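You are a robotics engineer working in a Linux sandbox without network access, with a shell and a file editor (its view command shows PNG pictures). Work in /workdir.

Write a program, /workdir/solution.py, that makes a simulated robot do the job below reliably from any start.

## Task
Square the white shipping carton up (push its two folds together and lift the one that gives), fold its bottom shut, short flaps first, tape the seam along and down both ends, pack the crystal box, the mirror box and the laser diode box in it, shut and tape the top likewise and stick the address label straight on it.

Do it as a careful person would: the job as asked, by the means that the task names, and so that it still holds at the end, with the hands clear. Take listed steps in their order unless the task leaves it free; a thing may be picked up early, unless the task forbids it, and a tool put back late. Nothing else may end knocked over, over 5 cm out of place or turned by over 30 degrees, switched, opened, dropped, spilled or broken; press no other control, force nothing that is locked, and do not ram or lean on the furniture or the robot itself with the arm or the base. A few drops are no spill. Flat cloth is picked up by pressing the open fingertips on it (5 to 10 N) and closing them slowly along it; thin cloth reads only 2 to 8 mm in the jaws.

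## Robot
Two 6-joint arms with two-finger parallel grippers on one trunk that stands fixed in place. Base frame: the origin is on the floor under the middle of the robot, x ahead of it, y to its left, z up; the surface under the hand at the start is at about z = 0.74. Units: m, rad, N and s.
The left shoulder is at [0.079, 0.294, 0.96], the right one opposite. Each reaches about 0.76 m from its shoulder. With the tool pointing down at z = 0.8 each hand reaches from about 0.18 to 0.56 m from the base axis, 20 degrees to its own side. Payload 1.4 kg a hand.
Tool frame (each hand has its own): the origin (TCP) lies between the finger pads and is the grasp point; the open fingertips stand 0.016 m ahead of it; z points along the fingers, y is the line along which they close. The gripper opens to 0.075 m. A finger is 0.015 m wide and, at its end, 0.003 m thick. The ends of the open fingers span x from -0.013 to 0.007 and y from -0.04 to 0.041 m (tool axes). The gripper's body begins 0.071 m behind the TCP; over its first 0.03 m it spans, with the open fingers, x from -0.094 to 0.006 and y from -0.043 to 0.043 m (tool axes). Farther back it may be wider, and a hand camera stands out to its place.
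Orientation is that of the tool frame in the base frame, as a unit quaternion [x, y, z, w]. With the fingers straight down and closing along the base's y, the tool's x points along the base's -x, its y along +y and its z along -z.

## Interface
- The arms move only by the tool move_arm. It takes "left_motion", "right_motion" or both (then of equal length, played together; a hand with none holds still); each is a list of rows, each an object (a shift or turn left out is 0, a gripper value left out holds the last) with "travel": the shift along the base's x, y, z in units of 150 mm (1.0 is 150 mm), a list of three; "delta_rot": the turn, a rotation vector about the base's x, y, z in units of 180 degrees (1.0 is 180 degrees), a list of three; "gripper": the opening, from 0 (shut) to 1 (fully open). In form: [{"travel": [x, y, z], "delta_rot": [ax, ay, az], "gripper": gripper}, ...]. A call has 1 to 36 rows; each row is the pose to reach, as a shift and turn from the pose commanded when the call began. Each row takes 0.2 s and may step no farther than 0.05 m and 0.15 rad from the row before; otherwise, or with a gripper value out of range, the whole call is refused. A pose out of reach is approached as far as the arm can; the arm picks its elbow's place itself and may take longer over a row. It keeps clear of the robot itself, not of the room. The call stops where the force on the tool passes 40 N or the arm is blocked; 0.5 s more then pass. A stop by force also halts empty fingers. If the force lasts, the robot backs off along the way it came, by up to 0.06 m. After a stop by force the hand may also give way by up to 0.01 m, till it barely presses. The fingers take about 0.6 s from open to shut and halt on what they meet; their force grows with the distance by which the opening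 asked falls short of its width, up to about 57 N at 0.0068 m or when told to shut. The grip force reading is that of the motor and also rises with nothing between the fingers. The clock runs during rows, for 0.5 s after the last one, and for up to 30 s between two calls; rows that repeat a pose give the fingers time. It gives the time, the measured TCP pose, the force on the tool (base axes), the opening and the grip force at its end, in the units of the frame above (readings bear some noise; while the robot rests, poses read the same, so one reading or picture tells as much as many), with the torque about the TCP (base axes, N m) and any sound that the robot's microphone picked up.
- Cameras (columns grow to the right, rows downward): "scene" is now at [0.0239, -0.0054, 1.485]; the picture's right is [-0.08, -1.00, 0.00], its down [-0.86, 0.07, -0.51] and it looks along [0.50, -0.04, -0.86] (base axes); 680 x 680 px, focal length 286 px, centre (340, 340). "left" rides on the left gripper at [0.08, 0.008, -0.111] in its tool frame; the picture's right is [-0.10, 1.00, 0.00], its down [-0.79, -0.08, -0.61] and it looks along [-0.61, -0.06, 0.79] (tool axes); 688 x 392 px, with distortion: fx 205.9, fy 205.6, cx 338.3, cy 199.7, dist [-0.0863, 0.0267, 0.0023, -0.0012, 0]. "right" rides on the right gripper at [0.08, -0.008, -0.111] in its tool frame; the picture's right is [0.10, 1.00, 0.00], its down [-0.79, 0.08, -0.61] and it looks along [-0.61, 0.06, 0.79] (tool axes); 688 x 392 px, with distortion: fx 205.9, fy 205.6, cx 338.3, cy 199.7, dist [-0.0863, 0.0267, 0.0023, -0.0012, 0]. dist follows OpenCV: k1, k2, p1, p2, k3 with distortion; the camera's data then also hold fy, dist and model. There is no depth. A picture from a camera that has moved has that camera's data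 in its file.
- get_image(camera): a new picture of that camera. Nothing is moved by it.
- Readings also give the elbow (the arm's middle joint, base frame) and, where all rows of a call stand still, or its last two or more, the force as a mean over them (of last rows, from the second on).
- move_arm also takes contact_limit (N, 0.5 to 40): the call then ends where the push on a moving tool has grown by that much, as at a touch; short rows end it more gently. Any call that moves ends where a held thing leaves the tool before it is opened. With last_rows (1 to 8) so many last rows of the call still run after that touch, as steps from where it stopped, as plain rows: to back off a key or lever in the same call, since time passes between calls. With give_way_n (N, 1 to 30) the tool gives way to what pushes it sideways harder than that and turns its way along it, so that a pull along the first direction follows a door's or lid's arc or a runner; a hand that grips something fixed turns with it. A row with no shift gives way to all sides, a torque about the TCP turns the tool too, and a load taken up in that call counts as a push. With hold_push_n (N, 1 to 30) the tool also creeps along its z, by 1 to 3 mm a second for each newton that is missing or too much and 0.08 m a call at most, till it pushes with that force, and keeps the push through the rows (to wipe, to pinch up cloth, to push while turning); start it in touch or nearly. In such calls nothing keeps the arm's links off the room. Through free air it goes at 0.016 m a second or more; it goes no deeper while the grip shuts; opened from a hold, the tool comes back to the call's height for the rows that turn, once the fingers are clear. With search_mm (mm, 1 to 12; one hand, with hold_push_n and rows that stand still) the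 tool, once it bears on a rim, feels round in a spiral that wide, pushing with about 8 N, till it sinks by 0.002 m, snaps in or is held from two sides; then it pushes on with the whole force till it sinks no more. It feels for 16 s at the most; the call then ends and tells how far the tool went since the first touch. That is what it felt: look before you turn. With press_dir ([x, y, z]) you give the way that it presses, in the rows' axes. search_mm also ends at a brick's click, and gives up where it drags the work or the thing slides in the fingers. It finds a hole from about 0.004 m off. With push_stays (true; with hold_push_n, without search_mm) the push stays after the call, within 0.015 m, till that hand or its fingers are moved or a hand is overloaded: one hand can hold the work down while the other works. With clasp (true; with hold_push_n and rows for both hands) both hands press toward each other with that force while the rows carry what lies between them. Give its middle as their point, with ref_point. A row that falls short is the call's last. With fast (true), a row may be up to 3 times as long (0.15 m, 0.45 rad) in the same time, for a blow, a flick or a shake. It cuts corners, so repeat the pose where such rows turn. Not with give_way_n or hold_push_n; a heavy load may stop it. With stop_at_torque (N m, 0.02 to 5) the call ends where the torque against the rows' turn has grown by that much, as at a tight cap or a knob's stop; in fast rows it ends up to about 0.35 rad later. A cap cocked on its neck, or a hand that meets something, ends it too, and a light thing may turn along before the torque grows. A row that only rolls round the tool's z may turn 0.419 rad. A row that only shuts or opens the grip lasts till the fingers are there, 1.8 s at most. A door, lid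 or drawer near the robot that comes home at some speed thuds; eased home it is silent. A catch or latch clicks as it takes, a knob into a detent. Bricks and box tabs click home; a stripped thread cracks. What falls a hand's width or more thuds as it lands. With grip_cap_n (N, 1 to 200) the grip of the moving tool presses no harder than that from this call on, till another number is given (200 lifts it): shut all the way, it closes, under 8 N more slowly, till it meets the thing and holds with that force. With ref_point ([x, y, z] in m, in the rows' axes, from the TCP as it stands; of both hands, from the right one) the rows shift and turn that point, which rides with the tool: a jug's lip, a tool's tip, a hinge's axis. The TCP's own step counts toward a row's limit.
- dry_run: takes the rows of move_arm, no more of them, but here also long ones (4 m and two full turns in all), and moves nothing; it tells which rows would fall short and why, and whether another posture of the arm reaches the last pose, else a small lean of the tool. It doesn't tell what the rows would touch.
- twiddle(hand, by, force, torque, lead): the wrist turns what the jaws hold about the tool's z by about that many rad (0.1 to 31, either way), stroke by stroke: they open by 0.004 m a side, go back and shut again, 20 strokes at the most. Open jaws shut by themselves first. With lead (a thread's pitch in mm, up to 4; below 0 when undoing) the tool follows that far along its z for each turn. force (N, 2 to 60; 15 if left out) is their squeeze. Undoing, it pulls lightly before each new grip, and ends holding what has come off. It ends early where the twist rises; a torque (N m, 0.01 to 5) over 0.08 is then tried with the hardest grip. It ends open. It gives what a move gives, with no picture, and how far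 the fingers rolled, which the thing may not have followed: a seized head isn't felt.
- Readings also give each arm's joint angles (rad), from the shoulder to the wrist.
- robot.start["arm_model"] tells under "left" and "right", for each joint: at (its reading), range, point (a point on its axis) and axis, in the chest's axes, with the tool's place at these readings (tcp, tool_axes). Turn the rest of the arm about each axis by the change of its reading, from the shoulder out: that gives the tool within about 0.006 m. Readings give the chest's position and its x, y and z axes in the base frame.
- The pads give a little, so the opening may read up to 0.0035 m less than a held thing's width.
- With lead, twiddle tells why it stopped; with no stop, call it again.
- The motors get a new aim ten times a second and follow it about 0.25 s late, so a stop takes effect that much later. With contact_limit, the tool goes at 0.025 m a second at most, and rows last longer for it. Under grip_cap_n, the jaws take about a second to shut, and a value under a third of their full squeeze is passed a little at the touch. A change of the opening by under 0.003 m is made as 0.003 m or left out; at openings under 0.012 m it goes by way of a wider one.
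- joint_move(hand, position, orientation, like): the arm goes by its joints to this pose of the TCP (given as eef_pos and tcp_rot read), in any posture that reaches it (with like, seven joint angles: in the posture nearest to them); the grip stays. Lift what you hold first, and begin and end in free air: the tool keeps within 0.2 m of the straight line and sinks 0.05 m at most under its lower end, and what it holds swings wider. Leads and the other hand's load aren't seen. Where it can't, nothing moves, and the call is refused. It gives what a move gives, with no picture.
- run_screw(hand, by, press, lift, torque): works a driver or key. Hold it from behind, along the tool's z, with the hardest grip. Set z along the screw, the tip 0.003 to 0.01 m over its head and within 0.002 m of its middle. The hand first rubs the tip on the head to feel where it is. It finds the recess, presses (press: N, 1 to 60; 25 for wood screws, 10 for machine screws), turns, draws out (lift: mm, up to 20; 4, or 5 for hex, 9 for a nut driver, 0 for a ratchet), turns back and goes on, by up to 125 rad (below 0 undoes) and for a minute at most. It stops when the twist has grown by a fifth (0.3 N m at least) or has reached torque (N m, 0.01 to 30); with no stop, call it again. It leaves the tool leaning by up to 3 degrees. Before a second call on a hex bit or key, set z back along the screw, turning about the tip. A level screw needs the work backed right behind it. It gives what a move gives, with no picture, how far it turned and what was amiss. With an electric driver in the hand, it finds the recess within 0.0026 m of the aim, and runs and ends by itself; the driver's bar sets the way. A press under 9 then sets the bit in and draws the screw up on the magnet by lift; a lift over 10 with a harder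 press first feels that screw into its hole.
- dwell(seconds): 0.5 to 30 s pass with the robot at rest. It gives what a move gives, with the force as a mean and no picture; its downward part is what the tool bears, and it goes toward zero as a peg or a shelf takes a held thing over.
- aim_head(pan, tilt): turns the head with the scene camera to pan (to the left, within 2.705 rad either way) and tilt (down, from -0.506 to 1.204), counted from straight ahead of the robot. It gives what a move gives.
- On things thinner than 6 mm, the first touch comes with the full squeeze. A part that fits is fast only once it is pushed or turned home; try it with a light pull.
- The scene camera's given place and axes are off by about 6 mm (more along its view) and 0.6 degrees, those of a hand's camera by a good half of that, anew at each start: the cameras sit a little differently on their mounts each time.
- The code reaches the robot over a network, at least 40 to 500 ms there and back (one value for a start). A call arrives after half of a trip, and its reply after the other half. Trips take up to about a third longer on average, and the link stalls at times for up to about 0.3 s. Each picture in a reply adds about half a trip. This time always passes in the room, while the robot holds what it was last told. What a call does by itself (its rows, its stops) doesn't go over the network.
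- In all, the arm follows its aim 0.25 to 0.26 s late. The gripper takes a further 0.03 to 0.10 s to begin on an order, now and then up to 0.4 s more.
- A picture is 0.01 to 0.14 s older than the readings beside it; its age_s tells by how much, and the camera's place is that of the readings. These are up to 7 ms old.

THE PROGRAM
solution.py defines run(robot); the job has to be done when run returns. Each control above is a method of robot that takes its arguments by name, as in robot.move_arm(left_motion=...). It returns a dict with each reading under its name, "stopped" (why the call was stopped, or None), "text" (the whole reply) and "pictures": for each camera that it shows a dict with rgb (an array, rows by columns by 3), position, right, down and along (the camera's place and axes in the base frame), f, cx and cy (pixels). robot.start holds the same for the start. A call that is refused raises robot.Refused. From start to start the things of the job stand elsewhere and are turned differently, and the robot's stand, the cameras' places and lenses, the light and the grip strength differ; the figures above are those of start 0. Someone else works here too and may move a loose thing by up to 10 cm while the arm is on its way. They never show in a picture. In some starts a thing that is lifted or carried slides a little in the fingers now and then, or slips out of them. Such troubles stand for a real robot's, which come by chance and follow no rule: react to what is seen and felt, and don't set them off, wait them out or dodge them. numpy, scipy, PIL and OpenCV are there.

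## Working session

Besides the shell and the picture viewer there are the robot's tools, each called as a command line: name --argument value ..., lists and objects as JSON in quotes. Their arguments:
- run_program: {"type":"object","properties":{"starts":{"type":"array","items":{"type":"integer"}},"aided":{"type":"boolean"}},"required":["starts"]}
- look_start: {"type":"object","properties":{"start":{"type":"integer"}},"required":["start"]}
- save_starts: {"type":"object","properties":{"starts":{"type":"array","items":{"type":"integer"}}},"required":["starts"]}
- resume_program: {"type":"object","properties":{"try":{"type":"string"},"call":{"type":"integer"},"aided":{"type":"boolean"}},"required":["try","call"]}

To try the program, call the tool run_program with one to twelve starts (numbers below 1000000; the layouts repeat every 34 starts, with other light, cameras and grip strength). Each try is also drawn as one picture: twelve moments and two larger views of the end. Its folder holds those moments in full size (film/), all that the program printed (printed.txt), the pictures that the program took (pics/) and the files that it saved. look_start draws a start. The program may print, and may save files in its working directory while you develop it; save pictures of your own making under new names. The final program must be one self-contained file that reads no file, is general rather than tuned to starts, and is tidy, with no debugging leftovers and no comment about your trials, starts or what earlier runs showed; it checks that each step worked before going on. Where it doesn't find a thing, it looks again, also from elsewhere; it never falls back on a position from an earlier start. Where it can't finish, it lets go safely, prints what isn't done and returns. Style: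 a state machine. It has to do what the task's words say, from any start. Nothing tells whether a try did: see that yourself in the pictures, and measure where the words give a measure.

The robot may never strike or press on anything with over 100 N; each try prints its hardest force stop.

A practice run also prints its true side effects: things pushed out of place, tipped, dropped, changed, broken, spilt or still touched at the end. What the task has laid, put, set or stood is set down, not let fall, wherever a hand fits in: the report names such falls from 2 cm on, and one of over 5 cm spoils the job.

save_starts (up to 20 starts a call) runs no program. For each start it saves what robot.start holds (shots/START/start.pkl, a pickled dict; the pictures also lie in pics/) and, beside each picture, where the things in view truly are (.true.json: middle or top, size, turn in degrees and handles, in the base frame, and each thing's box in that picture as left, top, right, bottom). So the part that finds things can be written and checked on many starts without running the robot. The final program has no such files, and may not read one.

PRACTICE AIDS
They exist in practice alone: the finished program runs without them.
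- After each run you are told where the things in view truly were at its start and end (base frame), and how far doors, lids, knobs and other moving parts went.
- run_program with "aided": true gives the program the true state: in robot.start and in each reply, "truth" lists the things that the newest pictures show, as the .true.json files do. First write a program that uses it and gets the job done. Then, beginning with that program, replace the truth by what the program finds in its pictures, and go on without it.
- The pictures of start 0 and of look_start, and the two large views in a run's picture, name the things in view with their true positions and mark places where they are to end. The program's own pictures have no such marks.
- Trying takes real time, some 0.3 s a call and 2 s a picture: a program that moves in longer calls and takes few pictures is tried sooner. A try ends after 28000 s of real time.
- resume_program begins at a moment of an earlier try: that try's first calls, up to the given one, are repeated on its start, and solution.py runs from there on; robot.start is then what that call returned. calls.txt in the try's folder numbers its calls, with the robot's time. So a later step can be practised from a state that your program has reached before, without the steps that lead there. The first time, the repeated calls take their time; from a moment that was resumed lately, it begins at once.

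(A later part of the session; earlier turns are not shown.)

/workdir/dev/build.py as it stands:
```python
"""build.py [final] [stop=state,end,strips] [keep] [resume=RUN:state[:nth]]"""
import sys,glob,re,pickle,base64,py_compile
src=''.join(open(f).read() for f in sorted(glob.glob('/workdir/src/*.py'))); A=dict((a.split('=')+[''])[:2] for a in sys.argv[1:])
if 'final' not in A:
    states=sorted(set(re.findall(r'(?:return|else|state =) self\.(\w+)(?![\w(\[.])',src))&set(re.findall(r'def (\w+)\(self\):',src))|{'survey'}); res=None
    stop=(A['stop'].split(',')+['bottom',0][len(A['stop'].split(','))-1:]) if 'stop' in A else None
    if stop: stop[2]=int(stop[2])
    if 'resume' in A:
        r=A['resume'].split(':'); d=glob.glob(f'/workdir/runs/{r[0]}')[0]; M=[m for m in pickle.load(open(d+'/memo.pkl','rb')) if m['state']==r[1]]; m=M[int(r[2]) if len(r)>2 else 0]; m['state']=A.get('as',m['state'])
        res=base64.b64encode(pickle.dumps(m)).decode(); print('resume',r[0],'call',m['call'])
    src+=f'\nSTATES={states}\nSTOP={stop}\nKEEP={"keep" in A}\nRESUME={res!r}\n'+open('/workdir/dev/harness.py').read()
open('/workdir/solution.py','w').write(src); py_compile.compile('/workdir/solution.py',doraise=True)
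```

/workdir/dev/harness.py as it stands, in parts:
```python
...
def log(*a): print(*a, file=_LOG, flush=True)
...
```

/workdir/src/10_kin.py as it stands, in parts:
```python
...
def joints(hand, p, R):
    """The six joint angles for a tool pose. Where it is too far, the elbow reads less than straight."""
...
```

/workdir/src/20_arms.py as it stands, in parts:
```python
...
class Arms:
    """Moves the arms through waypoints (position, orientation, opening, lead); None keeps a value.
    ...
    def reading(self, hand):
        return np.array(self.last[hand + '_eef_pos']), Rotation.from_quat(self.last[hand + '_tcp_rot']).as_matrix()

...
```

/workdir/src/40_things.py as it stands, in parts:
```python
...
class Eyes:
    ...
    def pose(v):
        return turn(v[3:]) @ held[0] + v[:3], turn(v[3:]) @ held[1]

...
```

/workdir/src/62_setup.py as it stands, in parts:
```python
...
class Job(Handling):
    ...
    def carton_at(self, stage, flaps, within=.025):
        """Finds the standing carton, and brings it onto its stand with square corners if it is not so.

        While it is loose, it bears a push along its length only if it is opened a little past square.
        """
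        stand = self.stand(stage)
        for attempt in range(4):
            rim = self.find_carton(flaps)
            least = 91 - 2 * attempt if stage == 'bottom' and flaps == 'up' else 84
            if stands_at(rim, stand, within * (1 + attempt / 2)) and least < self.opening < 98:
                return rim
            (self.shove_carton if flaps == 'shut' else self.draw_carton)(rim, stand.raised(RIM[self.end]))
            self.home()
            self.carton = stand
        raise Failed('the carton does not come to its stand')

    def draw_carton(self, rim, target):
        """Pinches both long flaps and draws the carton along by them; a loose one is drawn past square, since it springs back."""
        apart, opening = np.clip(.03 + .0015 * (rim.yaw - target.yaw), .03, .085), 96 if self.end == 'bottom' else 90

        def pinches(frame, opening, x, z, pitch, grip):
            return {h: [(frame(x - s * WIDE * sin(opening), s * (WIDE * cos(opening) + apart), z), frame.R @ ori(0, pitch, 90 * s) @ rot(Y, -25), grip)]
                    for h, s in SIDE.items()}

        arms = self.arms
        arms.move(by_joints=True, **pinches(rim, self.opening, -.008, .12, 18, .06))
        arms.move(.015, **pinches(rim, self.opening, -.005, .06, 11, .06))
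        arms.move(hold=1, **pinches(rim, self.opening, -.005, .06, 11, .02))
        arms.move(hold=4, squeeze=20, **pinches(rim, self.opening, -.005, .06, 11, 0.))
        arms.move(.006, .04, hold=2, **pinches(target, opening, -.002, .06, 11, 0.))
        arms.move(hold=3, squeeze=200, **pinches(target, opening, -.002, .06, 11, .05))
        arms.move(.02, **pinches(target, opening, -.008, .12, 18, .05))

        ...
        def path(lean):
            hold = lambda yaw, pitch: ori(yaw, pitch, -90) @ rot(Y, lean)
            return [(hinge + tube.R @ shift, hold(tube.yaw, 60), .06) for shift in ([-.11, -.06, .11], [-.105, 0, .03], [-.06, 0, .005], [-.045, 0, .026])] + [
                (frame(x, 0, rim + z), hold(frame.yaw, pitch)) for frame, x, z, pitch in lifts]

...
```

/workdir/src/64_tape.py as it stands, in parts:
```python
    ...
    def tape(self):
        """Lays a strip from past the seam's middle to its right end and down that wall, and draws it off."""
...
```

```bash
cd /workdir; python3 dev/build.py resume=096_start21:fold_short_flaps stop=tape,bottom,0; cat dev/sum.sh dev/lg.sh dev/sf.sh; cat tab.py | head -20; python3 tab.py | head -40
```

```text
resume 096_start21 call 93
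#!/bin/bash
# sum.sh RUNPREFIX : one line of states per start
for d in /workdir/runs/$1*; do echo "## $(basename $d): $(grep '^==\|^!!' $d/log.txt | sed -E 's/^== ([a-z_]+) .*/\1/; s/^!! [a-z_]+ (Failed)?/!!/' | sed -E 's/check_/c_/; s/fold_short_flaps/short/; s/fold_long_flaps/long/; s/turn_carton/turn/' | cut -c1-70 | uniq -c | awk '{c=$1; $1=""; printf "%s%s", $0, (c>1?"x"c:"")}' | sed 's/survey make_room turn_gun slide_flatx2 square_up/START/; s/tape c_tape turnx3 tape c_tape/TAPED/g; s/tip_over c_tipped stand_up c_standing/TIPPED/; s/pack c_packing pack c_packing pack c_packing/PACKED/; s/return_gunx2 stick_label c_label/FINISHED/')"; grep -h "taped\|askew" $d/log.txt | awk '{printf "%s %.2f %.2f; ", $1,$2,$3} END{print ""}'; done
#!/bin/bash
# lg.sh run from-state [nlines] [nth]   (consecutive lines of one caller are cut to the last; ALL=1 keeps them)
f=$(ls -d /workdir/runs/$1 | tail -1)/log.txt
n=$(grep -n "^== $2" $f | sed -n "${4:-1}p" | cut -d: -f1)
tail -n +${n:-1} $f | grep -v " home:" | awk -v all=$ALL '{k=($2 ~ /^\[/)?$3:NR; if(NR>1&&(k!=pk||all))print pl; pk=k; pl=$0} END{print pl}' | head -${3:-40} | sed -E 's/ +/ /g; s/, /,/g; s/([[,(-])0\./\1./g; s/ \[[0-9]+\] [a-z_]+:/ :/; s/<[a-z_]+:[0-9]+//; s/ a[0-4] / /g; s/ m[2-9][0-9]//g; s/ t0 / /' | cut -c1-170
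for d in /workdir/runs/$1*; do echo "$(basename $d): $(awk '/^== fold_short_flaps bottom/{on=1;next} /^==/{on=0} on && /fold_short_flaps:/ && !/draw_carton|carton_at|home:/' $d/log.txt | sed -E 's/.*C\[0(\.[0-9]+), ([-0-9.]+),.* y(-?[0-9]+) .*w([0-9]+).*/\1,\3,\4/' | head -${2:-20} | awk '{if($0!=p)printf "%s ", $0; p=$0}')"; done
import json,pickle,glob
sizes={}
for s in range(34):
    T={}
    for c in ['scene','left','right']:
        try:
            for t in json.load(open(f'shots/{s}/pics/000_{c}.true.json'))['things']: T.setdefault(t['name'],t)
        except Exception as e: pass
    o=f'{s:2d}'
    for n in sorted(T):
        t=T[n]
        if 'size' in t: sizes.setdefault(n,set()).add(tuple(t['size']))
        if 'flap' in n or 'wall' in n or 'inside' in n or 'address' in n: continue
        c=t.get('centre')
        o+=f" |{n.replace('white ','').replace('red ','')[:7]} {c[0]:.2f} {c[1]:.2f} {t.get('yaw'):.0f}"
    print(o)
for k,v in sizes.items(): print(k,v)
 0 |crystal 0.47 0.18 37 |label f 0.61 0.14 -89 |laser d 0.33 0.14 22 |mirror  0.45 0.09 26 |shippin 0.44 -0.12 -103
 1 |crystal 0.32 0.25 158 |label f 0.61 0.10 -108 |laser d 0.31 0.02 83 |mirror  0.47 0.15 129 |tape gu 0.47 -0.45 19 |shippin 0.48 -0.11 -76
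 2 |crystal 0.49 0.11 2 |label f 0.59 -0.12 -139 |laser d 0.35 -0.09 -66 |leaflet 0.45 -0.64 -136 |mirror  0.48 -0.05 -175
 3 |crystal 0.42 0.20 -83 |laser d 0.47 0.29 -76 |mirror  0.51 0.11 -53
 4 |crystal 0.37 0.12 -167 |label f 0.55 0.13 -103 |laser d 0.46 0.25 -8 |mirror  0.28 -0.00 -119
 5 |crystal 0.31 0.12 116 |label f 0.53 0.17 -90 |laser d 0.38 0.33 46 |mirror  0.42 0.13 -150 |shippin 0.41 -0.04 -90
 6 |crystal 0.38 0.24 105 |label f 0.60 0.16 -103 |laser d 0.31 0.13 -134 |mirror  0.39 0.12 -168 |shippin 0.49 -0.07 -97
 7 |crystal 0.40 0.22 116 |label f 0.63 0.11 -88 |laser d 0.51 0.28 -29 |mirror  0.42 0.33 -42 |tape gu 0.48 -0.47 33 |shippin 0.38 -0.10 -75
 8 |crystal 0.42 0.29 -51 |label f 0.58 0.12 -83 |laser d 0.36 0.19 -13 |mirror  0.34 0.07 -61 |shippin 0.45 -0.09 -88
 9 |crystal 0.35 0.26 -124 |label f 0.47 0.23 -89 |laser d 0.26 0.19 9 |leaflet 0.70 -0.01 -98 |mirror  0.54 0.34 -179 |shippin 0.32 0.01 -84
10 |crystal 0.46 0.28 -68 |label f 0.61 0.18 -65 |laser d 0.36 0.20 -74 |mirror  0.45 0.17 85 |shippin 0.45 -0.04 -84
11 |crystal 0.37 0.24 -42 |label f 0.68 0.13 -120 |laser d 0.40 0.08 -15 |mirror  0.53 0.13 144 |tape gu 0.50 -0.46 24 |shippin 0.45 -0.10 -61
12 |crystal 0.44 0.26 11 |label f 0.60 0.15 -72 |laser d 0.44 0.13 172 |mirror  0.35 0.08 -89 |tape gu 0.47 -0.48 24
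13 |crystal 0.40 0.21 -114 |label f 0.62 0.12 -111 |laser d 0.34 0.06 -13 |mirror  0.48 0.13 23
14 |crystal 0.29 0.22 78 |label f 0.56 0.15 -97 |laser d 0.23 0.04 -24 |mirror  0.38 0.07 -153 |tape gu 0.42 -0.45 5 |shippin 0.35 -0.10 -78
15 |crystal 0.38 0.18 -33 |label f 0.44 0.32 -95 |laser d 0.23 0.19 171 |mirror  0.25 0.40 21 |tape gu 0.34 -0.36 -10 |shippin 0.31 -0.03 -68
16 |crystal 0.36 -0.05 149 |label f 0.62 0.17 -90 |laser d 0.44 0.24 61 |mirror  0.46 0.10 -125
17 |crystal 0.45 0.23 172 |label f 0.65 0.21 -103 |laser d 0.37 0.33 4 |mirror  0.36 0.20 110 |shippin 0.45 0.01 -61
18 |crystal 0.50 0.32 172 |label f 0.53 0.16 -91 |laser d 0.35 0.20 -171 |mirror  0.41 0.10 162 |shippin 0.45 -0.11 16
19 |crystal 0.38 0.08 -38 |label f 0.65 0.10 -90 |laser d 0.48 0.21 -70 |mirror  0.51 0.04 -86 |tape gu 0.54 -0.45 17
20 |crystal 0.32 0.21 171 |label f 0.60 0.12 -105 |laser d 0.46 0.20 42 |mirror  0.37 0.12 -10 |shippin 0.41 -0.11 -88
21 |crystal 0.46 0.38 -109 |label f 0.47 0.21 -92 |laser d 0.24 0.26 -59 |leaflet 0.68 -0.01 -92 |mirror  0.35 0.24 -78 |shippin 0.34 -0.02 -62
22 |crystal 0.34 0.06 5 |label f 0.57 0.24 -89 |laser d 0.40 0.18 -122 |mirror  0.47 0.06 162
23 |crystal 0.35 0.32 160 |label f 0.56 0.26 -91 |laser d 0.28 0.20 -55 |leaflet 0.68 -0.06 -87 |mirror  0.44 0.24 -12 |shippin 0.40 -0.00 -113
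24 |crystal 0.34 0.31 72 |label f 0.52 0.17 -76 |laser d 0.23 0.18 152 |mirror  0.39 0.20 -175 |shippin 0.32 0.00 -69
25 |crystal 0.40 0.15 -160 |label f 0.71 0.10 -83 |laser d 0.50 0.27 18 |mirror  0.55 0.17 -31
26 |crystal 0.47 0.25 133 |label f 0.61 0.08 -111 |laser d 0.33 0.06 -135 |mirror  0.31 0.16 -72 |tape gu 0.51 -0.51 -13 |shippin 0.43 -0.15 -80
27 |crystal 0.45 0.30 -175 |label f 0.61 0.12 -94 |laser d 0.40 0.11 3 |mirror  0.32 0.20 174
28 |crystal 0.42 0.22 -127 |label f 0.70 0.12 -98 |laser d 0.42 0.09 -60 |mirror  0.56 0.13 83
29 |crystal 0.40 0.27 -15 |label f 0.63 0.08 -97 |laser d 0.39 0.07 -96 |mirror  0.52 0.24 -128 |tape gu 0.46 -0.41 -9 |shippin 0.39 -0.16 -10
30 |crystal 0.41 0.22 -165 |label f 0.63 0.09 -103 |laser d 0.43 0.10 -30 |mirror  0.33 0.18 -108 |tape gu 0.45 -0.48 4 |shippin 0.46 -0.09 -83
31 |crystal 0.36 0.35 121 |label f 0.45 0.21 -77 |laser d 0.27 0.23 53 |mirror  0.58 0.30 22 |tape gu 0.39 -0.36 5 |shippin 0.37 -0.02 -74
32 |crystal 0.41 0.09 -82 |label f 0.59 0.13 -126 |laser d 0.32 0.11 7 |mirror  0.45 0.20 65
33 |crystal 0.47 -0.04 -64 |laser d 0.55 0.16 34 |leaflet 0.54 -0.51 -135 |mirror  0.41 0.02 141 |tape gu 0.17 -0.48 -16
address label {(0.076, 0.114, 0.0)}
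crystal box {(0.04, 0.085, 0.035)}
label feeder {(0.12, 0.118, 0.075)}
laser diode box {(0.045, 0.065, 0.03)}
mirror box {(0.05, 0.05, 0.035)}
white shipping carton {(0.22, 0.101, 0.004)}
```

View /workdir/runs/096_start9/film/05_410s.png

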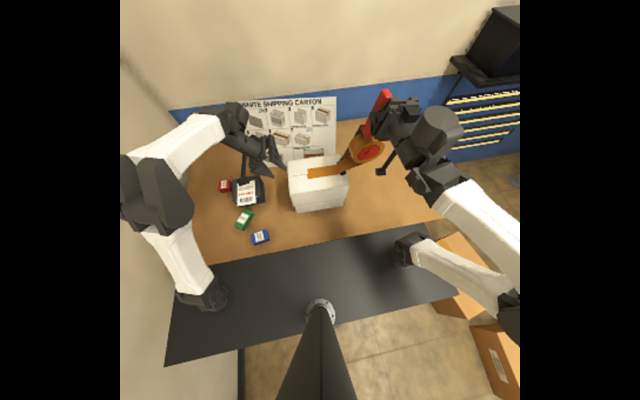

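resume_program --try "096_start21" --call 93 --aided true

```text
start 21: the program ran to its end; ended at 324 s after 80 calls; force stops 0; side effects: none; picture: runs/097_start21/film.png
truly, at the start (base frame, m): white shipping carton middle [0.335, -0.019, 0.742], turned -62.0 degrees; crystal box middle [0.458, 0.381, 0.757], turned -109.0 degrees; white shipping carton inside top [0.295, -0.04, 0.818], turned -62.0 degrees; mirror box middle [0.347, 0.241, 0.757], turned -78.0 degrees; laser diode box middle [0.242, 0.257, 0.755], turned -59.0 degrees; address label middle [0.441, 0.209, 0.815], turned -92.0 degrees; white shipping carton left bottom flap middle [0.243, -0.028, 0.748], turned to 0.0 degrees (shut 90.0, open 0.0); label feeder middle [0.467, 0.208, 0.777], turned -92.0 degrees; white shipping carton left wall middle [0.318, 0.012, 0.748], turned to 2.0 degrees (shut 90.0, open 0.0); white shipping carton front bottom flap middle [0.256, -0.061, 0.742], turned to 0.0 degrees (shut 90.0, open 0.0); white shipping carton left top flap middle [0.393, 0.051, 0.748], turned to 0.0 degrees (shut 90.0, open 0.0); white shipping carton front top flap middle [0.413, 0.022, 0.742], turned to 0.0 degrees (shut 90.0, open 0.0); white shipping carton back bottom flap middle [0.326, -0.193, 0.751], turned to 0.0 degrees (shut 90.0, open 0.0); white shipping carton back wall middle [0.405, -0.152, 0.751], turned to 178.0 degrees (shut 90.0, open 0.0); white shipping carton back top flap middle [0.483, -0.11, 0.751], turned to 0.0 degrees (shut 90.0, open 0.0); leaflet middle [0.676, -0.007, 0.873], turned -92.0 degrees
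truly, at the end (base frame, m): white shipping carton middle [0.334, -0.08, 0.866], turned -89.0 degrees; crystal box middle [0.458, 0.381, 0.757], turned -109.0 degrees; white shipping carton inside top [0.41, -0.078, 0.911], turned -89.0 degrees; mirror box middle [0.347, 0.241, 0.757], turned -78.0 degrees; laser diode box middle [0.242, 0.257, 0.755], turned -59.0 degrees; address label middle [0.441, 0.209, 0.815], turned -92.0 degrees; red tape gun middle [0.385, -0.546, 0.769], turned -111.0 degrees; label feeder middle [0.467, 0.208, 0.777], turned -92.0 degrees; white shipping carton left wall middle [0.408, 0.031, 0.866], turned to 87.7 degrees (shut 90.0, open 0.0); white shipping carton left bottom flap middle [0.407, -0.007, 0.914], turned to 88.4 degrees (shut 90.0, open 0.0); white shipping carton right wall middle [0.413, -0.193, 0.866], turned to 87.7 degrees (shut 90.0, open 0.0); white shipping carton left top flap middle [0.408, 0.031, 0.782], turned to -0.0 degrees (shut 90.0, open 0.0); white shipping carton right bottom flap middle [0.414, -0.154, 0.914], turned to 88.7 degrees (shut 90.0, open 0.0); white shipping carton front bottom flap middle [0.359, -0.079, 0.946], turned to 41.4 degrees (shut 90.0, open 0.0); white shipping carton right top flap middle [0.413, -0.193, 0.782], turned to 0.0 degrees (shut 90.0, open 0.0)
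truly, parts that move: white shipping carton left bottom flap turns from 90 (shut) to 0 (open) degrees: 0 at the start, -1.2 to 94.6 on the way, 88.4 at the end; white shipping carton left wall turns from 90 (shut) to 0 (open) degrees: 2 at the start, 2 to 135 on the way, 87.7 at the end; white shipping carton front bottom flap turns from 90 (shut) to 0 (open) degrees: 0 at the start, -8.6 to 82.9 on the way, 41.4 at the end; white shipping carton left top flap turns from 90 (shut) to 0 (open) degrees: 0 at the start, 0 to 0 on the way, -0 at the end; white shipping carton front top flap turns from 90 (shut) to 0 (open) degrees: 0 at the start, -0.2 to 4.8 on the way, 0.1 at the end; white shipping carton back bottom flap turns from 90 (shut) to 0 (open) degrees: 0 at the start, -21.2 to 90.3 on the way, 52.8 at the end; white shipping carton back wall turns from 90 (shut) to 0 (open) degrees: 178 at the start, 45 to 178 on the way, 92.3 at the end; white shipping carton back top flap turns from 90 (shut) to 0 (open) degrees: 0 at the start, -1.7 to 1 on the way, 0.2 at the end
The job is at its end.
```

```bash
cd /workdir; ls runs | tail -2; ALL=1 dev/lg.sh '097*' 'fold_short_flaps' 50
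```

```text
096_start9
097_start21
== fold_short_flaps bottom call 93 t 172 | 
 ? find_carton 0.175 up True ('(.410,-.085,.9)',85.6) T(.408,-.080,1.0)
 95 :1121 l e[-1,2,1] F[0,0,-1] g60 r e[-2,-3,1] F[0,0,-1] g60 | C[.332,-.081,.866] y-89 t90 w86
 96 :1122 l e[-1,0,3] F[0,0,-1] g60 r e[-2,0,3] F[0,0,-1] g60 | C[.332,-.081,.866] y-89 t90 w86
 97 :1123 l e[-1,0,2] F[0,0,-1] g20 r e[-2,-1,2] F[0,0,-1] g20 | C[.329,-.081,.866] y-89 t89 rz0.868 w86
 98 :1124 l e[-1,0,2] F[0,0,-1] g3 r e[-3,0,1] F[0,0,-1] g3 | C[.335,-.08,.867] y-90 t88 rz0.869 w86 bab=8 frb=-9
 99 :1125 l e[-2,4,2] F[1,-1,-1] g3 r e[-3,-2,2] F[1,0,-1] g3 | C[.343,-.093,.867] y-90 t87 rz0.87 w93 bab=7 frb=-7
 100 :1126 l e[0,1,1] F[0,0,0] g50 r e[0,0,1] F[0,0,0] g50 | C[.339,-.092,.866] y-90 t90 w93
 101 :1127 l e[2,-1,-5] F[-1,0,2] g50 r e[0,-1,-5] F[-1,0,1] g50 | C[.339,-.092,.866] y-90 t90 w93
 ? find_carton 0.175 up True ('(.415,-.088,.3)',91.2) T(.416,-.092,.0)
 104 :1239 l e[0,3,-1] F[0,-1,0] g44 r e[0,-1,0] F[0,1,0] g0 m17 | C[.339,-.092,.866] y-90 t90 w93
 105 :1240 l e[0,1,1] F[0,-1,-1] g44 r e[1,-2,-4] F[0,0,1] g0 | C[.339,-.092,.866] y-90 t90 w93
 106 :1242 l e[0,-1,2] F[0,-2,-1] g44 r e[-1,1,-1] F[0,1,0] g0 | C[.339,-.091,.866] y-90 t90 w92 leb=5
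 107 :1242 l e[-1,-2,2] F[0,-4,-1] g44 r e[0,1,1] F[0,3,0] g0 | C[.339,-.091,.866] y-90 t90 w92 leb=13
 108 :1242 l e[0,-1,1] F[0,-4,-2] g44 r e[0,1,1] F[0,3,0] g0 | C[.339,-.091,.866] y-90 t90 w92 leb=25
 109 :1242 l e[0,-1,2] F[0,-3,-4] g44 r e[-1,1,1] F[0,3,0] g0 | C[.339,-.091,.866] y-90 t90 w92 leb=40
 110 :1242 l e[0,-2,3] F[0,-2,-4] g44 r e[0,1,1] F[0,2,0] g0 | C[.339,-.091,.866] y-90 t90 w92 leb=56
 111 :1242 l e[0,-3,2] F[0,0,-4] g44 r e[0,0,0] F[0,0,0] g0 | C[.339,-.091,.866] y-90 t90 w92 leb=74
 112 :1242 l e[-1,7,-3] F[0,0,-4] g44 r e[1,0,0] F[0,0,0] g0 | C[.339,-.081,.866] y-89 t90 w91 leb=95
 113 :1246 l e[1,-1,-2] F[0,1,1] g44 r e[-1,2,1] F[0,-1,0] g0 m17 | C[.34,-.092,.866] y-88 t90 w91 leb=49
 114 :1239 l e[0,0,-2] F[0,0,0] g0 r e[-1,-1,-2] F[0,0,1] g44 m11 | C[.34,-.092,.866] y-88 t90 w91 leb=49
 115 :1240 l e[0,2,3] F[0,-2,-1] g0 r e[1,-1,-2] F[0,0,0] g44 | C[.34,-.092,.866] y-88 t90 w91 leb=49
 116 :1242 l e[0,0,3] F[0,-3,-1] g0 r e[1,1,0] F[0,1,0] g44 | C[.34,-.088,.866] y-88 t90 w89 leb=49 rib=5
 117 :1242 l e[0,0,3] F[0,-4,0] g0 r e[0,1,0] F[0,3,-1] g44 | C[.34,-.088,.866] y-88 t90 w88 leb=49 rib=12
 118 :1242 l e[0,0,3] F[0,-4,-1] g0 r e[1,0,-1] F[0,4,-2] g44 | C[.34,-.088,.866] y-88 t90 w88 leb=49 rib=24
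 119 :1242 l e[0,0,2] F[0,-3,0] g0 r e[0,1,-1] F[0,3,-3] g44 | C[.34,-.088,.866] y-88 t90 w88 leb=49 rib=41
 120 :1242 l e[-1,0,1] F[0,-2,0] g0 r e[0,1,0] F[0,2,-4] g44 | C[.34,-.088,.866] y-88 t90 w88 leb=49 rib=58
 121 :1242 l e[0,0,1] F[0,-1,0] g0 r e[0,0,2] F[0,1,-5] g44 | C[.339,-.088,.866] y-88 t90 w88 leb=49 rib=73
 122 :1242 l e[0,1,1] F[0,-1,0] g0 r e[-1,-4,-1] F[0,0,-4] g44 | C[.338,-.094,.866] y-88 t90 w88 leb=49 rib=93
 123 :1246 l e[-1,0,-4] F[0,1,1] g0 r e[-1,1,0] F[0,0,0] g44 m13 | C[.337,-.085,.866] y-88 t90 w88 leb=49 rib=47
== fold_long_flaps bottom call 124 t 230 | C[.337,-.085,.866] y-88 t90 w88 leb=49 rib=47
 ? find_carton 0.175 long ones up True ('(.414,-.084,1.5)',87.8) T(.413,-.082,2.0)
 126 :1271 l e[-1,3,0] F[0,-1,0] g0 r e[-4,-1,0] F[1,1,0] g0 | C[.337,-.085,.866] y-88 t90 w88 leb=49 rib=47
 127 :1272 r e[0,-1,-2] F[0,0,0] g0 | C[.337,-.085,.866] y-88 t90 w88 leb=49 rib=47
 128 :1273 l e[-1,1,5] F[0,-1,-2] g0 r e[0,-1,4] F[0,2,-1] g0 m15 | C[.337,-.085,.866] y-88 t90 w88 leb=49 rib=47
 129 :1273 l e[1,-3,7] F[1,-1,-3] g0 r e[0,0,-1] F[0,1,-1] g0 m15 | C[.338,-.085,.866] y-88 t90 w88 leb=63 rib=47
 130 :1273 l e[3,-6,9] F[1,-1,-4] g0 r e[1,1,3] F[0,1,-1] g0 m15 | C[.338,-.085,.866] y-88 t90 w88 leb=86 rib=52
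 131 :1273 l e[3,-6,3] F[0,0,-4] g0 r e[1,0,3] F[0,1,-2] g0 m15 | C[.338,-.085,.866] y-88 t90 w88 leb=93 rib=68
 132 :1275 r e[2,-3,4] F[0,4,-3] g0 m13 | C[.338,-.084,.866] y-88 t90 w87 leb=93 rib=87
 133 :1275 r e[0,0,0] F[0,3,-2] g0 m9 | C[.338,-.084,.866] y-88 t90 w87 leb=94 rib=95
 134 :1275 r e[0,0,-1] F[0,3,-2] g0 m9 | C[.338,-.084,.866] y-88 t90 w87 leb=94 rib=100
 135 :1276 l e[0,-1,-2] F[0,1,1] g0 | C[.338,-.084,.866] y-88 t90 w87 leb=85 rib=100
 136 :1277 l e[-3,-1,-1] F[0,0,0] g50 | C[.338,-.084,.866] y-88 t90 w87 leb=85 rib=100
 137 :1277 l e[-1,2,1] F[0,-1,-1] g50 | C[.338,-.084,.866] y-88 t90 w87 leb=85 rib=100
 138 :1277 l e[1,0,3] F[0,-1,-1] g50 | C[.338,-.084,.866] y-88 t90 w87 leb=85 rib=100
 139 :1277 l e[1,0,-1] F[0,-1,0] g50 | C[.338,-.084,.866] y-88 t90 w87 leb=85 rib=100
 140 :1277 l e[3,-1,-2] F[0,0,0] g3 | C[.337,-.084,.866] y-88 t90 w87 leb=85 rib=100
 141 :1277 l e[4,0,0] F[0,0,0] g3 | C[.337,-.084,.866] y-88 t90 w88 bab=11 leb=85 rib=100
 142 :1277 l e[4,1,2] F[-1,-1,0] g3 | C[.337,-.084,.866] y-88 t89 w88 bab=22 leb=85 rib=100
 143 :1277 l e[2,1,2] F[-1,0,0] g3 | C[.337,-.084,.866] y-88 t89 w88 bab=35 leb=85 rib=100
```

```bash
cd /workdir; cp src/62_setup.py /tmp/62.bak; python3 - <<'E'
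import sys; sys.path.insert(0,'dev'); from ed import *
sub("least = 91 - 2 * attempt if","least = 80 - 2 * attempt if")
E
python3 dev/build.py resume=096_start21:fold_short_flaps stop=fold_long_flaps,bottom,0; cp /tmp/62.bak src/62_setup.py
```

```text
resume 096_start21 call 93
```

resume_program --try "096_start21" --call 93 --aided true

```text
start 21: the program ran to its end; ended at 210 s after 22 calls; force stops 0; side effects: none; picture: runs/098_start21/film.png
truly, at the start (base frame, m): white shipping carton middle [0.335, -0.019, 0.742], turned -62.0 degrees; crystal box middle [0.458, 0.381, 0.757], turned -109.0 degrees; white shipping carton inside top [0.295, -0.04, 0.818], turned -62.0 degrees; mirror box middle [0.347, 0.241, 0.757], turned -78.0 degrees; laser diode box middle [0.242, 0.257, 0.755], turned -59.0 degrees; address label middle [0.441, 0.209, 0.815], turned -92.0 degrees; white shipping carton left bottom flap middle [0.243, -0.028, 0.748], turned to 0.0 degrees (shut 90.0, open 0.0); label feeder middle [0.467, 0.208, 0.777], turned -92.0 degrees; white shipping carton left wall middle [0.318, 0.012, 0.748], turned to 2.0 degrees (shut 90.0, open 0.0); white shipping carton front bottom flap middle [0.256, -0.061, 0.742], turned to 0.0 degrees (shut 90.0, open 0.0); white shipping carton left top flap middle [0.393, 0.051, 0.748], turned to 0.0 degrees (shut 90.0, open 0.0); white shipping carton front top flap middle [0.413, 0.022, 0.742], turned to 0.0 degrees (shut 90.0, open 0.0); white shipping carton back bottom flap middle [0.326, -0.193, 0.751], turned to 0.0 degrees (shut 90.0, open 0.0); white shipping carton back wall middle [0.405, -0.152, 0.751], turned to 178.0 degrees (shut 90.0, open 0.0); white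 shipping carton back top flap middle [0.483, -0.11, 0.751], turned to 0.0 degrees (shut 90.0, open 0.0); leaflet middle [0.676, -0.007, 0.873], turned -92.0 degrees
truly, at the end (base frame, m): white shipping carton middle [0.33, -0.08, 0.866], turned -89.0 degrees; crystal box middle [0.458, 0.381, 0.757], turned -109.0 degrees; white shipping carton inside top [0.407, -0.079, 0.911], turned -89.0 degrees; mirror box middle [0.347, 0.241, 0.757], turned -78.0 degrees; laser diode box middle [0.242, 0.257, 0.755], turned -59.0 degrees; address label middle [0.441, 0.209, 0.815], turned -92.0 degrees; red tape gun middle [0.385, -0.546, 0.769], turned -111.0 degrees; label feeder middle [0.467, 0.208, 0.777], turned -92.0 degrees; white shipping carton left wall middle [0.405, 0.03, 0.866], turned to 87.2 degrees (shut 90.0, open 0.0); white shipping carton left bottom flap middle [0.404, 0.001, 0.938], turned to 49.2 degrees (shut 90.0, open 0.0); white shipping carton right wall middle [0.409, -0.194, 0.866], turned to 87.2 degrees (shut 90.0, open 0.0); white shipping carton right bottom flap middle [0.41, -0.166, 0.939], turned to 46.9 degrees (shut 90.0, open 0.0); white shipping carton left top flap middle [0.405, 0.03, 0.782], turned to -0.0 degrees (shut 90.0, open 0.0); white shipping carton front bottom flap middle [0.329, -0.08, 0.955], turned to -1.5 degrees (shut 90.0, open 0.0); white shipping carton right top flap middle [0.409, -0.194, 0.782], turned to -0.0 degrees (shut 90.0, open 0.0)
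truly, parts that move: white shipping carton left bottom flap turns from 90 (shut) to 0 (open) degrees: 0 at the start, -1.1 to 96 on the way, 49.2 at the end; white shipping carton left wall turns from 90 (shut) to 0 (open) degrees: 2 at the start, 2 to 87.4 on the way, 87.2 at the end; white shipping carton front bottom flap turns from 90 (shut) to 0 (open) degrees: 0 at the start, -1.5 to 1.1 on the way, -1.5 at the end; white shipping carton left top flap turns from 90 (shut) to 0 (open) degrees: 0 at the start, 0 to 0 on the way, -0 at the end; white shipping carton front top flap turns from 90 (shut) to 0 (open) degrees: 0 at the start, 0 to 1.7 on the way, 1.4 at the end; white shipping carton back bottom flap turns from 90 (shut) to 0 (open) degrees: 0 at the start, -0.3 to 1 on the way, -0.3 at the end; white shipping carton back wall turns from 90 (shut) to 0 (open) degrees: 178 at the start, 92.6 to 178 on the way, 92.8 at the end; white shipping carton back top flap turns from 90 (shut) to 0 (open) degrees: 0 at the start, 0 to 0.1 on the way, 0.1 at the end
The job is at its end.
```

```bash
cd /workdir; ALL=1 dev/lg.sh '098*' 'fold_short_flaps' 26 | sed 's/.*|//'; ALL=1 dev/lg.sh '096_start9' 'tape' 60 | cut -c1-200 | head -70
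```

```text
 
 ? find_carton 0.175 up True ('(.410,-.084,.8)',84.8) T(.408,-.080,1.0)
 C[.332,-.081,.866] y-89 t90 w86
 C[.332,-.081,.866] y-89 t90 w86
 C[.333,-.082,.866] y-89 t90 w86 leb=5
 C[.333,-.081,.866] y-89 t90 w86 leb=13
 C[.333,-.081,.866] y-89 t90 w86 leb=24
 C[.333,-.081,.866] y-89 t90 w86 leb=39
 C[.333,-.081,.866] y-89 t90 w86 leb=54
 C[.333,-.082,.866] y-89 t90 w87 leb=73
 C[.332,-.071,.866] y-89 t90 w87 leb=96
 C[.332,-.085,.866] y-89 t90 w87 leb=49
 C[.332,-.085,.866] y-89 t90 w87 leb=49
 C[.332,-.085,.866] y-89 t90 w87 leb=49
 C[.332,-.082,.866] y-89 t90 w87 leb=49 rib=6
 C[.333,-.082,.866] y-89 t90 w87 leb=49 rib=13
 C[.333,-.082,.866] y-89 t90 w87 leb=49 rib=24
 C[.332,-.082,.866] y-89 t90 w87 leb=49 rib=41
 C[.332,-.082,.866] y-89 t90 w87 leb=49 rib=57
 C[.332,-.082,.866] y-89 t90 w87 leb=49 rib=73
 C[.33,-.089,.866] y-89 t90 w87 leb=49 rib=92
 C[.33,-.08,.866] y-89 t90 w87 leb=49 rib=47
 C[.33,-.08,.866] y-89 t90 w87 leb=49 rib=47
END C[.33,-.08,.866] y-89 t90 w87 leb=49 rib=47 {'left': [.5,1.5,-1.8,2.0,.2,-2.3,.2,.0,-4.0],'right': [-1.0,-.9,1.2,2.4,2.3,-.3,15.7,-.3,-6.3]}
== tape bottom call 186 t 348 | C[.339,-.078,.866] y-91 t90 w88 bab=53 leb=88 rib=88 frb=42
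 ? find_carton 0.175 loose False ('(.415,-.076,-.7)',90.0) T(.415,-.079,-1.0)
 188 :1318 l e[2,1,1] F[0,0,0] g0 r e[-1,-2,4] F[0,1,-1] g0 | C[.339,-.078,.866] y-91 t90 w88 bab=53 leb=88 rib=88 frb=42
 189 :1319 l e[4,-1,3] F[0,0,-1] g0 r e[0,-1,-1] F[0,0,0] g0 | C[.339,-.078,.866] y-91 t90 w88 bab=53 leb=88 rib=88 frb=42
 190 :1229 l e[-2,6,-3] F[0,-1,-7] g0 r e[-5,-7,-4] F[0,1,-7] g0 | C[.339,-.078,.866] y-91 t90 w88 bab=90 leb=90 rib=90 frb=90
 191 :1322 l e[-3,10,-4] F[0,-2,-10] g40 | C[.344,-.078,.866] y-91 t90 w88 bab=90 leb=90 rib=90 frb=90 bat=4
 192 :1323 r e[-3,2,2] F[0,0,-1] g0 m10 | C[.341,-.078,.866] y-91 t90 w88 bab=90 leb=90 rib=90 frb=90
 ? find_gun (.396,-.452,249.7) T(.417,-.079,-1.0)
 195 :822 r e[-3,0,1] F[0,0,-1] g75 | C[.341,-.078,.866] y-91 t90 w88 bab=90 leb=90 rib=90 frb=89
 196 :823 r e[1,0,3] F[0,0,-1] g75 | C[.341,-.078,.866] y-91 t90 w88 bab=90 leb=90 rib=90 frb=89
 ? refine (.399,-.453,249.7) T(.417,-.079,-1.0)
 198 :828 r e[1,0,4] F[0,-1,-2] g52 | C[.341,-.078,.866] y-91 t90 w88 bab=90 leb=90 rib=90 frb=89
 199 :829 r e[1,0,3] F[0,0,-2] g22 | C[.341,-.078,.866] y-91 t90 w88 bab=90 leb=90 rib=90 frb=89
 ? find_carton 0.175 shut False ('(.417,-.078,-1.3)',90.0) T(.417,-.079,-1.0)
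 201 :1373 r e[-5,-3,-3] F[0,-1,6] g22 H[89,-15,1] gf54 | C[.341,-.078,.866] y-91 t90 w88 bab=90 leb=90 rib=90 frb=89
 202 :1375 r e[0,1,4] F[0,0,3] g22 H[82,-14,-3] gf54 | C[.341,-.078,.866] y-91 t90 w88 bab=90 leb=90 rib=90 frb=90
 held (array([ 2.,.,34.]),array([ 3.4,1.3,-. ]))
 205 :1352 r e[0,1,8] F[1,0,3] g22 H[82,-14,-3] gf54 | C[.341,-.078,.866] y-91 t90 w88 bab=90 leb=90 rib=90 frb=90
 roll [ 0. 16. 28.] 0 [ 5. 9. 10.] -12.0 [ -5. -9. -10.] 
 206 :1352 r e[0,3,6] F[0,0,3] g22 H[83,-13,-4] gf54 | C[.341,-.078,.866] y-91 t90 w88 bab=90 leb=90 rib=90 frb=90
 roll [ 0. 16. 28.] 0 [-2. 0. -3.] -12.0 [-3. -9. -8.] 
 207 :1352 r e[-1,1,-10] F[1,0,3] g22 H[82,-12,-4] gf54 | C[.341,-.078,.866] y-91 t90 w88 bab=90 leb=90 rib=90 frb=90
 roll [ 0. 16. 28.] 1.5 [ -9. -15. 0.] 8.0 [ 2. 0. -8.] 
 208 :1352 r e[0,-1,2] F[1,0,1] g22 H[81,-13,-3] gf54 | C[.341,-.078,.866] y-91 t90 w88 bab=90 leb=90 rib=90 frb=90
 roll [ 0. 16. 8.] 2 [3. 0. 0.] 13.0 [ 1. -. -8.] 
 209 :1352 r e[0,0,5] F[1,0,-1] g22 H[79,-13,-1] gf54 rip | C[.341,-.078,.866] y-91 t90 w88 bab=90 leb=90 rib=90 frb=90
 roll [ 0. 16. 3.] 3.5 [3. 2. 0.] 15.0 [-1. -1. -8.] rip
 210 :1352 r e[-2,0,5] F[3,0,-3] g22 H[78,-14,0] gf54 rip | C[.341,-.078,.866] y-91 t90 w88 bab=90 leb=90 rib=90 frb=90
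 roll [ 0. 16. 1.] 5.5 [-2. 1. 0.] 17.0 [ 0. -2. -8.] rip
 211 :1352 r e[-2,4,6] F[3,-1,-4] g22 H[78,-11,0] gf54 | C[.341,-.078,.866] y-91 t90 w88 bab=90 leb=90 rib=90 frb=90
 roll [ 0. 0. -1.] 5.5 [-2. 6. 0.] 18.0 [ 1. -5. -8.] 
 212 :1352 r e[-2,4,6] F[2,-1,-3] g22 H[77,-12,-1] gf54 rip | C[.341,-.078,.866] y-91 t90 w88 bab=90 leb=90 rib=90 frb=90
 roll [ 0. -17. -1.] 5.5 [. 2. 0.] 18.0 [ 1. -7. -8.] rip
 213 :1352 r e[-2,4,6] F[2,-1,-3] g22 H[78,-12,-1] gf54 rip | C[.341,-.078,.866] y-91 t90 w88 bab=90 leb=90 rib=90 frb=90
 roll [ 0. -34. -1.] 5.5 [-. 2. 0.] 18.0 [ 1. -8. -8.] rip
 214 :1352 r e[-2,3,7] F[2,-1,-3] g22 H[77,-13,-1] gf54 rip | C[.341,-.078,.866] y-91 t90 w88 bab=90 leb=90 rib=90 frb=90
 roll [ 0. -51. -2.] 5.5 [-. -1. 0.] 18.0 [ 1. -7. -8.] rip
 215 :1352 r e[-1,5,7] F[1,-1,-3] g22 H[77,-13,0] gf54 rip | C[.341,-.078,.866] y-91 t90 w88 bab=90 leb=90 rib=90 frb=90
 roll [ 0. -68. -2.] 5.5 [. 1. 0.] 18.0 [ 1. -8. -8.] rip
 216 :1352 r e[-2,4,6] F[3,-1,-3] g22 H[77,-12,-1] gf54 rip | C[.341,-.078,.866] y-91 t90 w88 bab=90 leb=90 rib=90 frb=90
 roll [ 0. -85. -2.] 5.5 [. 0. 0.] 19.0 [ 1. -8. -8.] rip
 217 :1352 r e[-2,4,6] F[2,-1,-3] g22 H[77,-13,-1] gf54 rip | C[.341,-.078,.866] y-91 t90 w88 bab=90 leb=90 rib=90 frb=90
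 roll [ 0. -99. -2.] 5.5 [-1. 0. 0.] 19.0 [ 1. -8. -8.] rip
 218 :1380 l e[3,0,-3] F[0,1,1] g40 H[77,-13,-1] gf54 | C[.341,-.078,.866] y-91 t90 w88 bab=90 leb=90 rib=90 frb=90
 219 :1308 l e[1,-1,2] F[0,0,0] g60 H[77,-13,-1] gf54 | C[.341,-.078,.866] y-91 t90 w88 bab=90 leb=90 rib=90 frb=90
 220 :1309 l e[3,9,-6] F[0,-2,-8] g60 H[77,-13,-1] gf54 | C[.341,-.078,.866] y-91 t90 w88 bab=90 leb=90 rib=90 frb=90
 221 :1382 r e[0,0,0] F[0,0,0] g22 H[80,-14,-3] gf54 stopped in row 19 (right hand): the arm was blocked; the commanded pose is now the measured one | C[.341,-.078,.866] 
!! tape Failed('the arm was stopped (stopped in row 19 (right hand): the arm was blocked; the commanded pose is now the measured one)')
 222 :850 r e[0,0,0] F[0,0,0] g22 H[80,-15,-3] gf54 | C[.341,-.078,.866] y-91 t90 w88 bab=90 leb=90 rib=90 frb=90
 223 :855 r e[5,-2,1] F[-5,0,0] g22 H[81,-15,-4] gf54 | C[.341,-.078,.866] y-91 t90 w88 bab=90 leb=90 rib=90 frb=90
 224 :859 r e[-2,-3,42] a6 F[1,-5,-18] g22 H[90,-13,0] gf53 snap | C[.341,-.078,.866] y-91 t90 w88 bab=90 leb=90 rib=90 frb=90
 225 :860 r e[-3,8,37] a9 F[2,-4,-22] g22 H[89,-13,0] gf54 | C[.341,-.078,.866] y-91 t90 w88 bab=90 leb=90 rib=90 frb=90
 226 :841 r e[-3,6,38] a9 F[2,-3,-23] g44 | C[.341,-.078,.866] y-91 t90 w88 bab=90 leb=90 rib=90 frb=90
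 227 :842 r e[-1,1,34] a8 F[0,0,-16] g44 | C[.341,-.078,.866] y-91 t90 w88 bab=90 leb=90 rib=90 frb=90
 229 :850 l e[0,0,-1] F[0,0,0] g60 | C[.341,-.078,.866] y-91 t90 w88 bab=90 leb=90 rib=90 frb=90
 230 :853 l e[-1,1,-1] F[0,0,0] g72 | C[.341,-.078,.866] y-91 t90 w88 bab=90 leb=90 rib=90 frb=90
 231 :855 l e[-1,1,-3] F[0,0,1] g72 m16 | C[.341,-.078,.866] y-91 t90 w88 bab=90 leb=90 rib=90 frb=90
== check_tape bottom call 232 t 443 | C[.341,-.078,.866] y-91 t90 w88 bab=90 leb=90 rib=90 frb=90
 ? find_carton 0.175 loose False ('(.417,-.077,-1.0)',90.0) T(.417,-.079,-1.0)
 235 :1396 r e[-2,-2,1] F[0,0,-1] g75 | C[.341,-.078,.866] y-91 t90 w88 bab=90 leb=90 rib=90 frb=90
```

```bash
cd /workdir; python3 - <<'E'
import sys; sys.path.insert(0,'dev'); from ed import *
sub("""        \"\"\"Finds the standing carton, and brings it onto its stand with square corners if it is not so.

        While it is loose, it bears a push along its length only if it is opened a little past square.
        \"\"\"""","""        \"\"\"Finds the standing carton, and brings it onto its stand with square corners if it is not so.\"\"\"""")
sub("""            least = 91 - 2 * attempt if stage == 'bottom' and flaps == 'up' else 84
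""","")
sub("and least < self.opening < 98:","and 84 - attempt < self.opening < 96 + attempt:")
sub("96 if self.end == 'bottom' else 90","93 if self.end == 'bottom' else 90")
E
cat > src/68_exp.py <<'E'
    def probe(self):
        arms = self.arms
        orig = Arms._send
        def send(s, rows, options):
            if 'right' in rows and len(rows) == 1 and 14 < len(rows['right']) < 24 and self.held is not None and s.carrying and s.pose('right')[0][1] > -.4:
                for i, r in enumerate(rows['right']):
                    try: orig(s, {'right': [r]}, options)
                    finally: log('     row', i, np.round(np.degrees(joints('right', r[0], r[1])), 1), np.round(np.degrees(s.last['right_joint angles']), 1), np.round((r[0] - s.reading('right')[0]) * 1e3), s.last['right_wrist_force'], s.last['right_elbow'])
            else: orig(s, rows, options)
        Arms._send = send
        try: self.tape()
        except Failed as e: log(e, arms.last['text'])
        if False: return self.probe
E
python3 dev/build.py resume=096_start9:tape as=probe
```

```text
resume 096_start9 call 186
```

resume_program --try "096_start9" --call 186 --aided true

```text
start 9: the program ran to its end; ended at 419 s after 43 calls; force stops 0; side effects: pk gun is still touched; picture: runs/099_start9/film.png
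truly, at the start (base frame, m): white shipping carton middle [0.322, 0.006, 0.742], turned -84.0 degrees; crystal box middle [0.35, 0.255, 0.757], turned -124.0 degrees; white shipping carton inside top [0.277, 0.002, 0.818], turned -84.0 degrees; mirror box middle [0.541, 0.343, 0.757], turned -179.0 degrees; laser diode box middle [0.259, 0.192, 0.755], turned 9.0 degrees; address label middle [0.448, 0.225, 0.815], turned -89.0 degrees; white shipping carton left bottom flap middle [0.234, 0.033, 0.748], turned to 0.0 degrees (shut 90.0, open 0.0); white shipping carton left wall middle [0.318, 0.041, 0.748], turned to 2.0 degrees (shut 90.0, open 0.0); white shipping carton front bottom flap middle [0.233, -0.002, 0.742], turned to 0.0 degrees (shut 90.0, open 0.0); white shipping carton left top flap middle [0.403, 0.049, 0.748], turned to 0.0 degrees (shut 90.0, open 0.0); white shipping carton front top flap middle [0.41, 0.015, 0.742], turned to 0.0 degrees (shut 90.0, open 0.0); white shipping carton back wall middle [0.336, -0.143, 0.751], turned to 178.0 degrees (shut 90.0, open 0.0); white shipping carton back bottom flap middle [0.248, -0.152, 0.751], turned to 0.0 degrees (shut 90.0, open 0.0); white shipping carton back top flap middle [0.425, -0.134, 0.751], turned to 0.0 degrees (shut 90.0, open 0.0); label feeder middle [0.474, 0.225, 0.777], turned -89.0 degrees; leaflet middle [0.702, -0.011, 0.873], turned -98.0 degrees
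truly, at the end (base frame, m): white shipping carton middle [0.339, -0.078, 0.866], turned -91.0 degrees; crystal box middle [0.35, 0.255, 0.757], turned -124.0 degrees; white shipping carton inside top [0.415, -0.08, 0.911], turned -91.0 degrees; mirror box middle [0.541, 0.343, 0.757], turned -179.0 degrees; laser diode box middle [0.259, 0.192, 0.755], turned 9.0 degrees; address label middle [0.448, 0.225, 0.815], turned -89.0 degrees; white shipping carton left bottom flap middle [0.416, -0.008, 0.913], turned to 90.0 degrees (shut 90.0, open 0.0); white shipping carton left wall middle [0.418, 0.03, 0.866], turned to 88.3 degrees (shut 90.0, open 0.0); white shipping carton front bottom flap middle [0.377, -0.079, 0.917], turned to 90.3 degrees (shut 90.0, open 0.0); red tape gun middle [0.407, -0.253, 1.061], turned 89.0 degrees; white shipping carton back bottom flap middle [0.454, -0.084, 0.917], turned to 90.3 degrees (shut 90.0, open 0.0); white shipping carton left top flap middle [0.418, 0.03, 0.782], turned to -0.0 degrees (shut 90.0, open 0.0); white shipping carton back wall middle [0.492, -0.085, 0.866], turned to 91.7 degrees (shut 90.0, open 0.0); white shipping carton right bottom flap middle [0.415, -0.155, 0.913], turned to 90.0 degrees (shut 90.0, open 0.0); white shipping carton front top flap middle [0.339, -0.078, 0.778], turned to 0.7 degrees (shut 90.0, open 0.0); white shipping carton back top flap middle [0.492, -0.085, 0.778], turned to -0.1 degrees (shut 90.0, open 0.0)
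truly, parts that move: white shipping carton left bottom flap turns from 90 (shut) to 0 (open) degrees: 0 at the start, -1 to 91.1 on the way, 90 at the end; white shipping carton left wall turns from 90 (shut) to 0 (open) degrees: 2 at the start, 2 to 135 on the way, 88.3 at the end; white shipping carton front bottom flap turns from 90 (shut) to 0 (open) degrees: 0 at the start, -8.5 to 90.3 on the way, 90.3 at the end; white shipping carton left top flap turns from 90 (shut) to 0 (open) degrees: 0 at the start, 0 to 0 on the way, -0 at the end; white shipping carton front top flap turns from 90 (shut) to 0 (open) degrees: 0 at the start, -0.5 to 4.3 on the way, 0.7 at the end; white shipping carton back wall turns from 90 (shut) to 0 (open) degrees: 178 at the start, 45 to 178 on the way, 91.7 at the end; white shipping carton back bottom flap turns from 90 (shut) to 0 (open) degrees: 0 at the start, -22 to 90.3 on the way, 90.3 at the end; white shipping carton back top flap turns from 90 (shut) to 0 (open) degrees: 0 at the start, -0.8 to 1.5 on the way, -0.1 at the end
The job is at its end.
```

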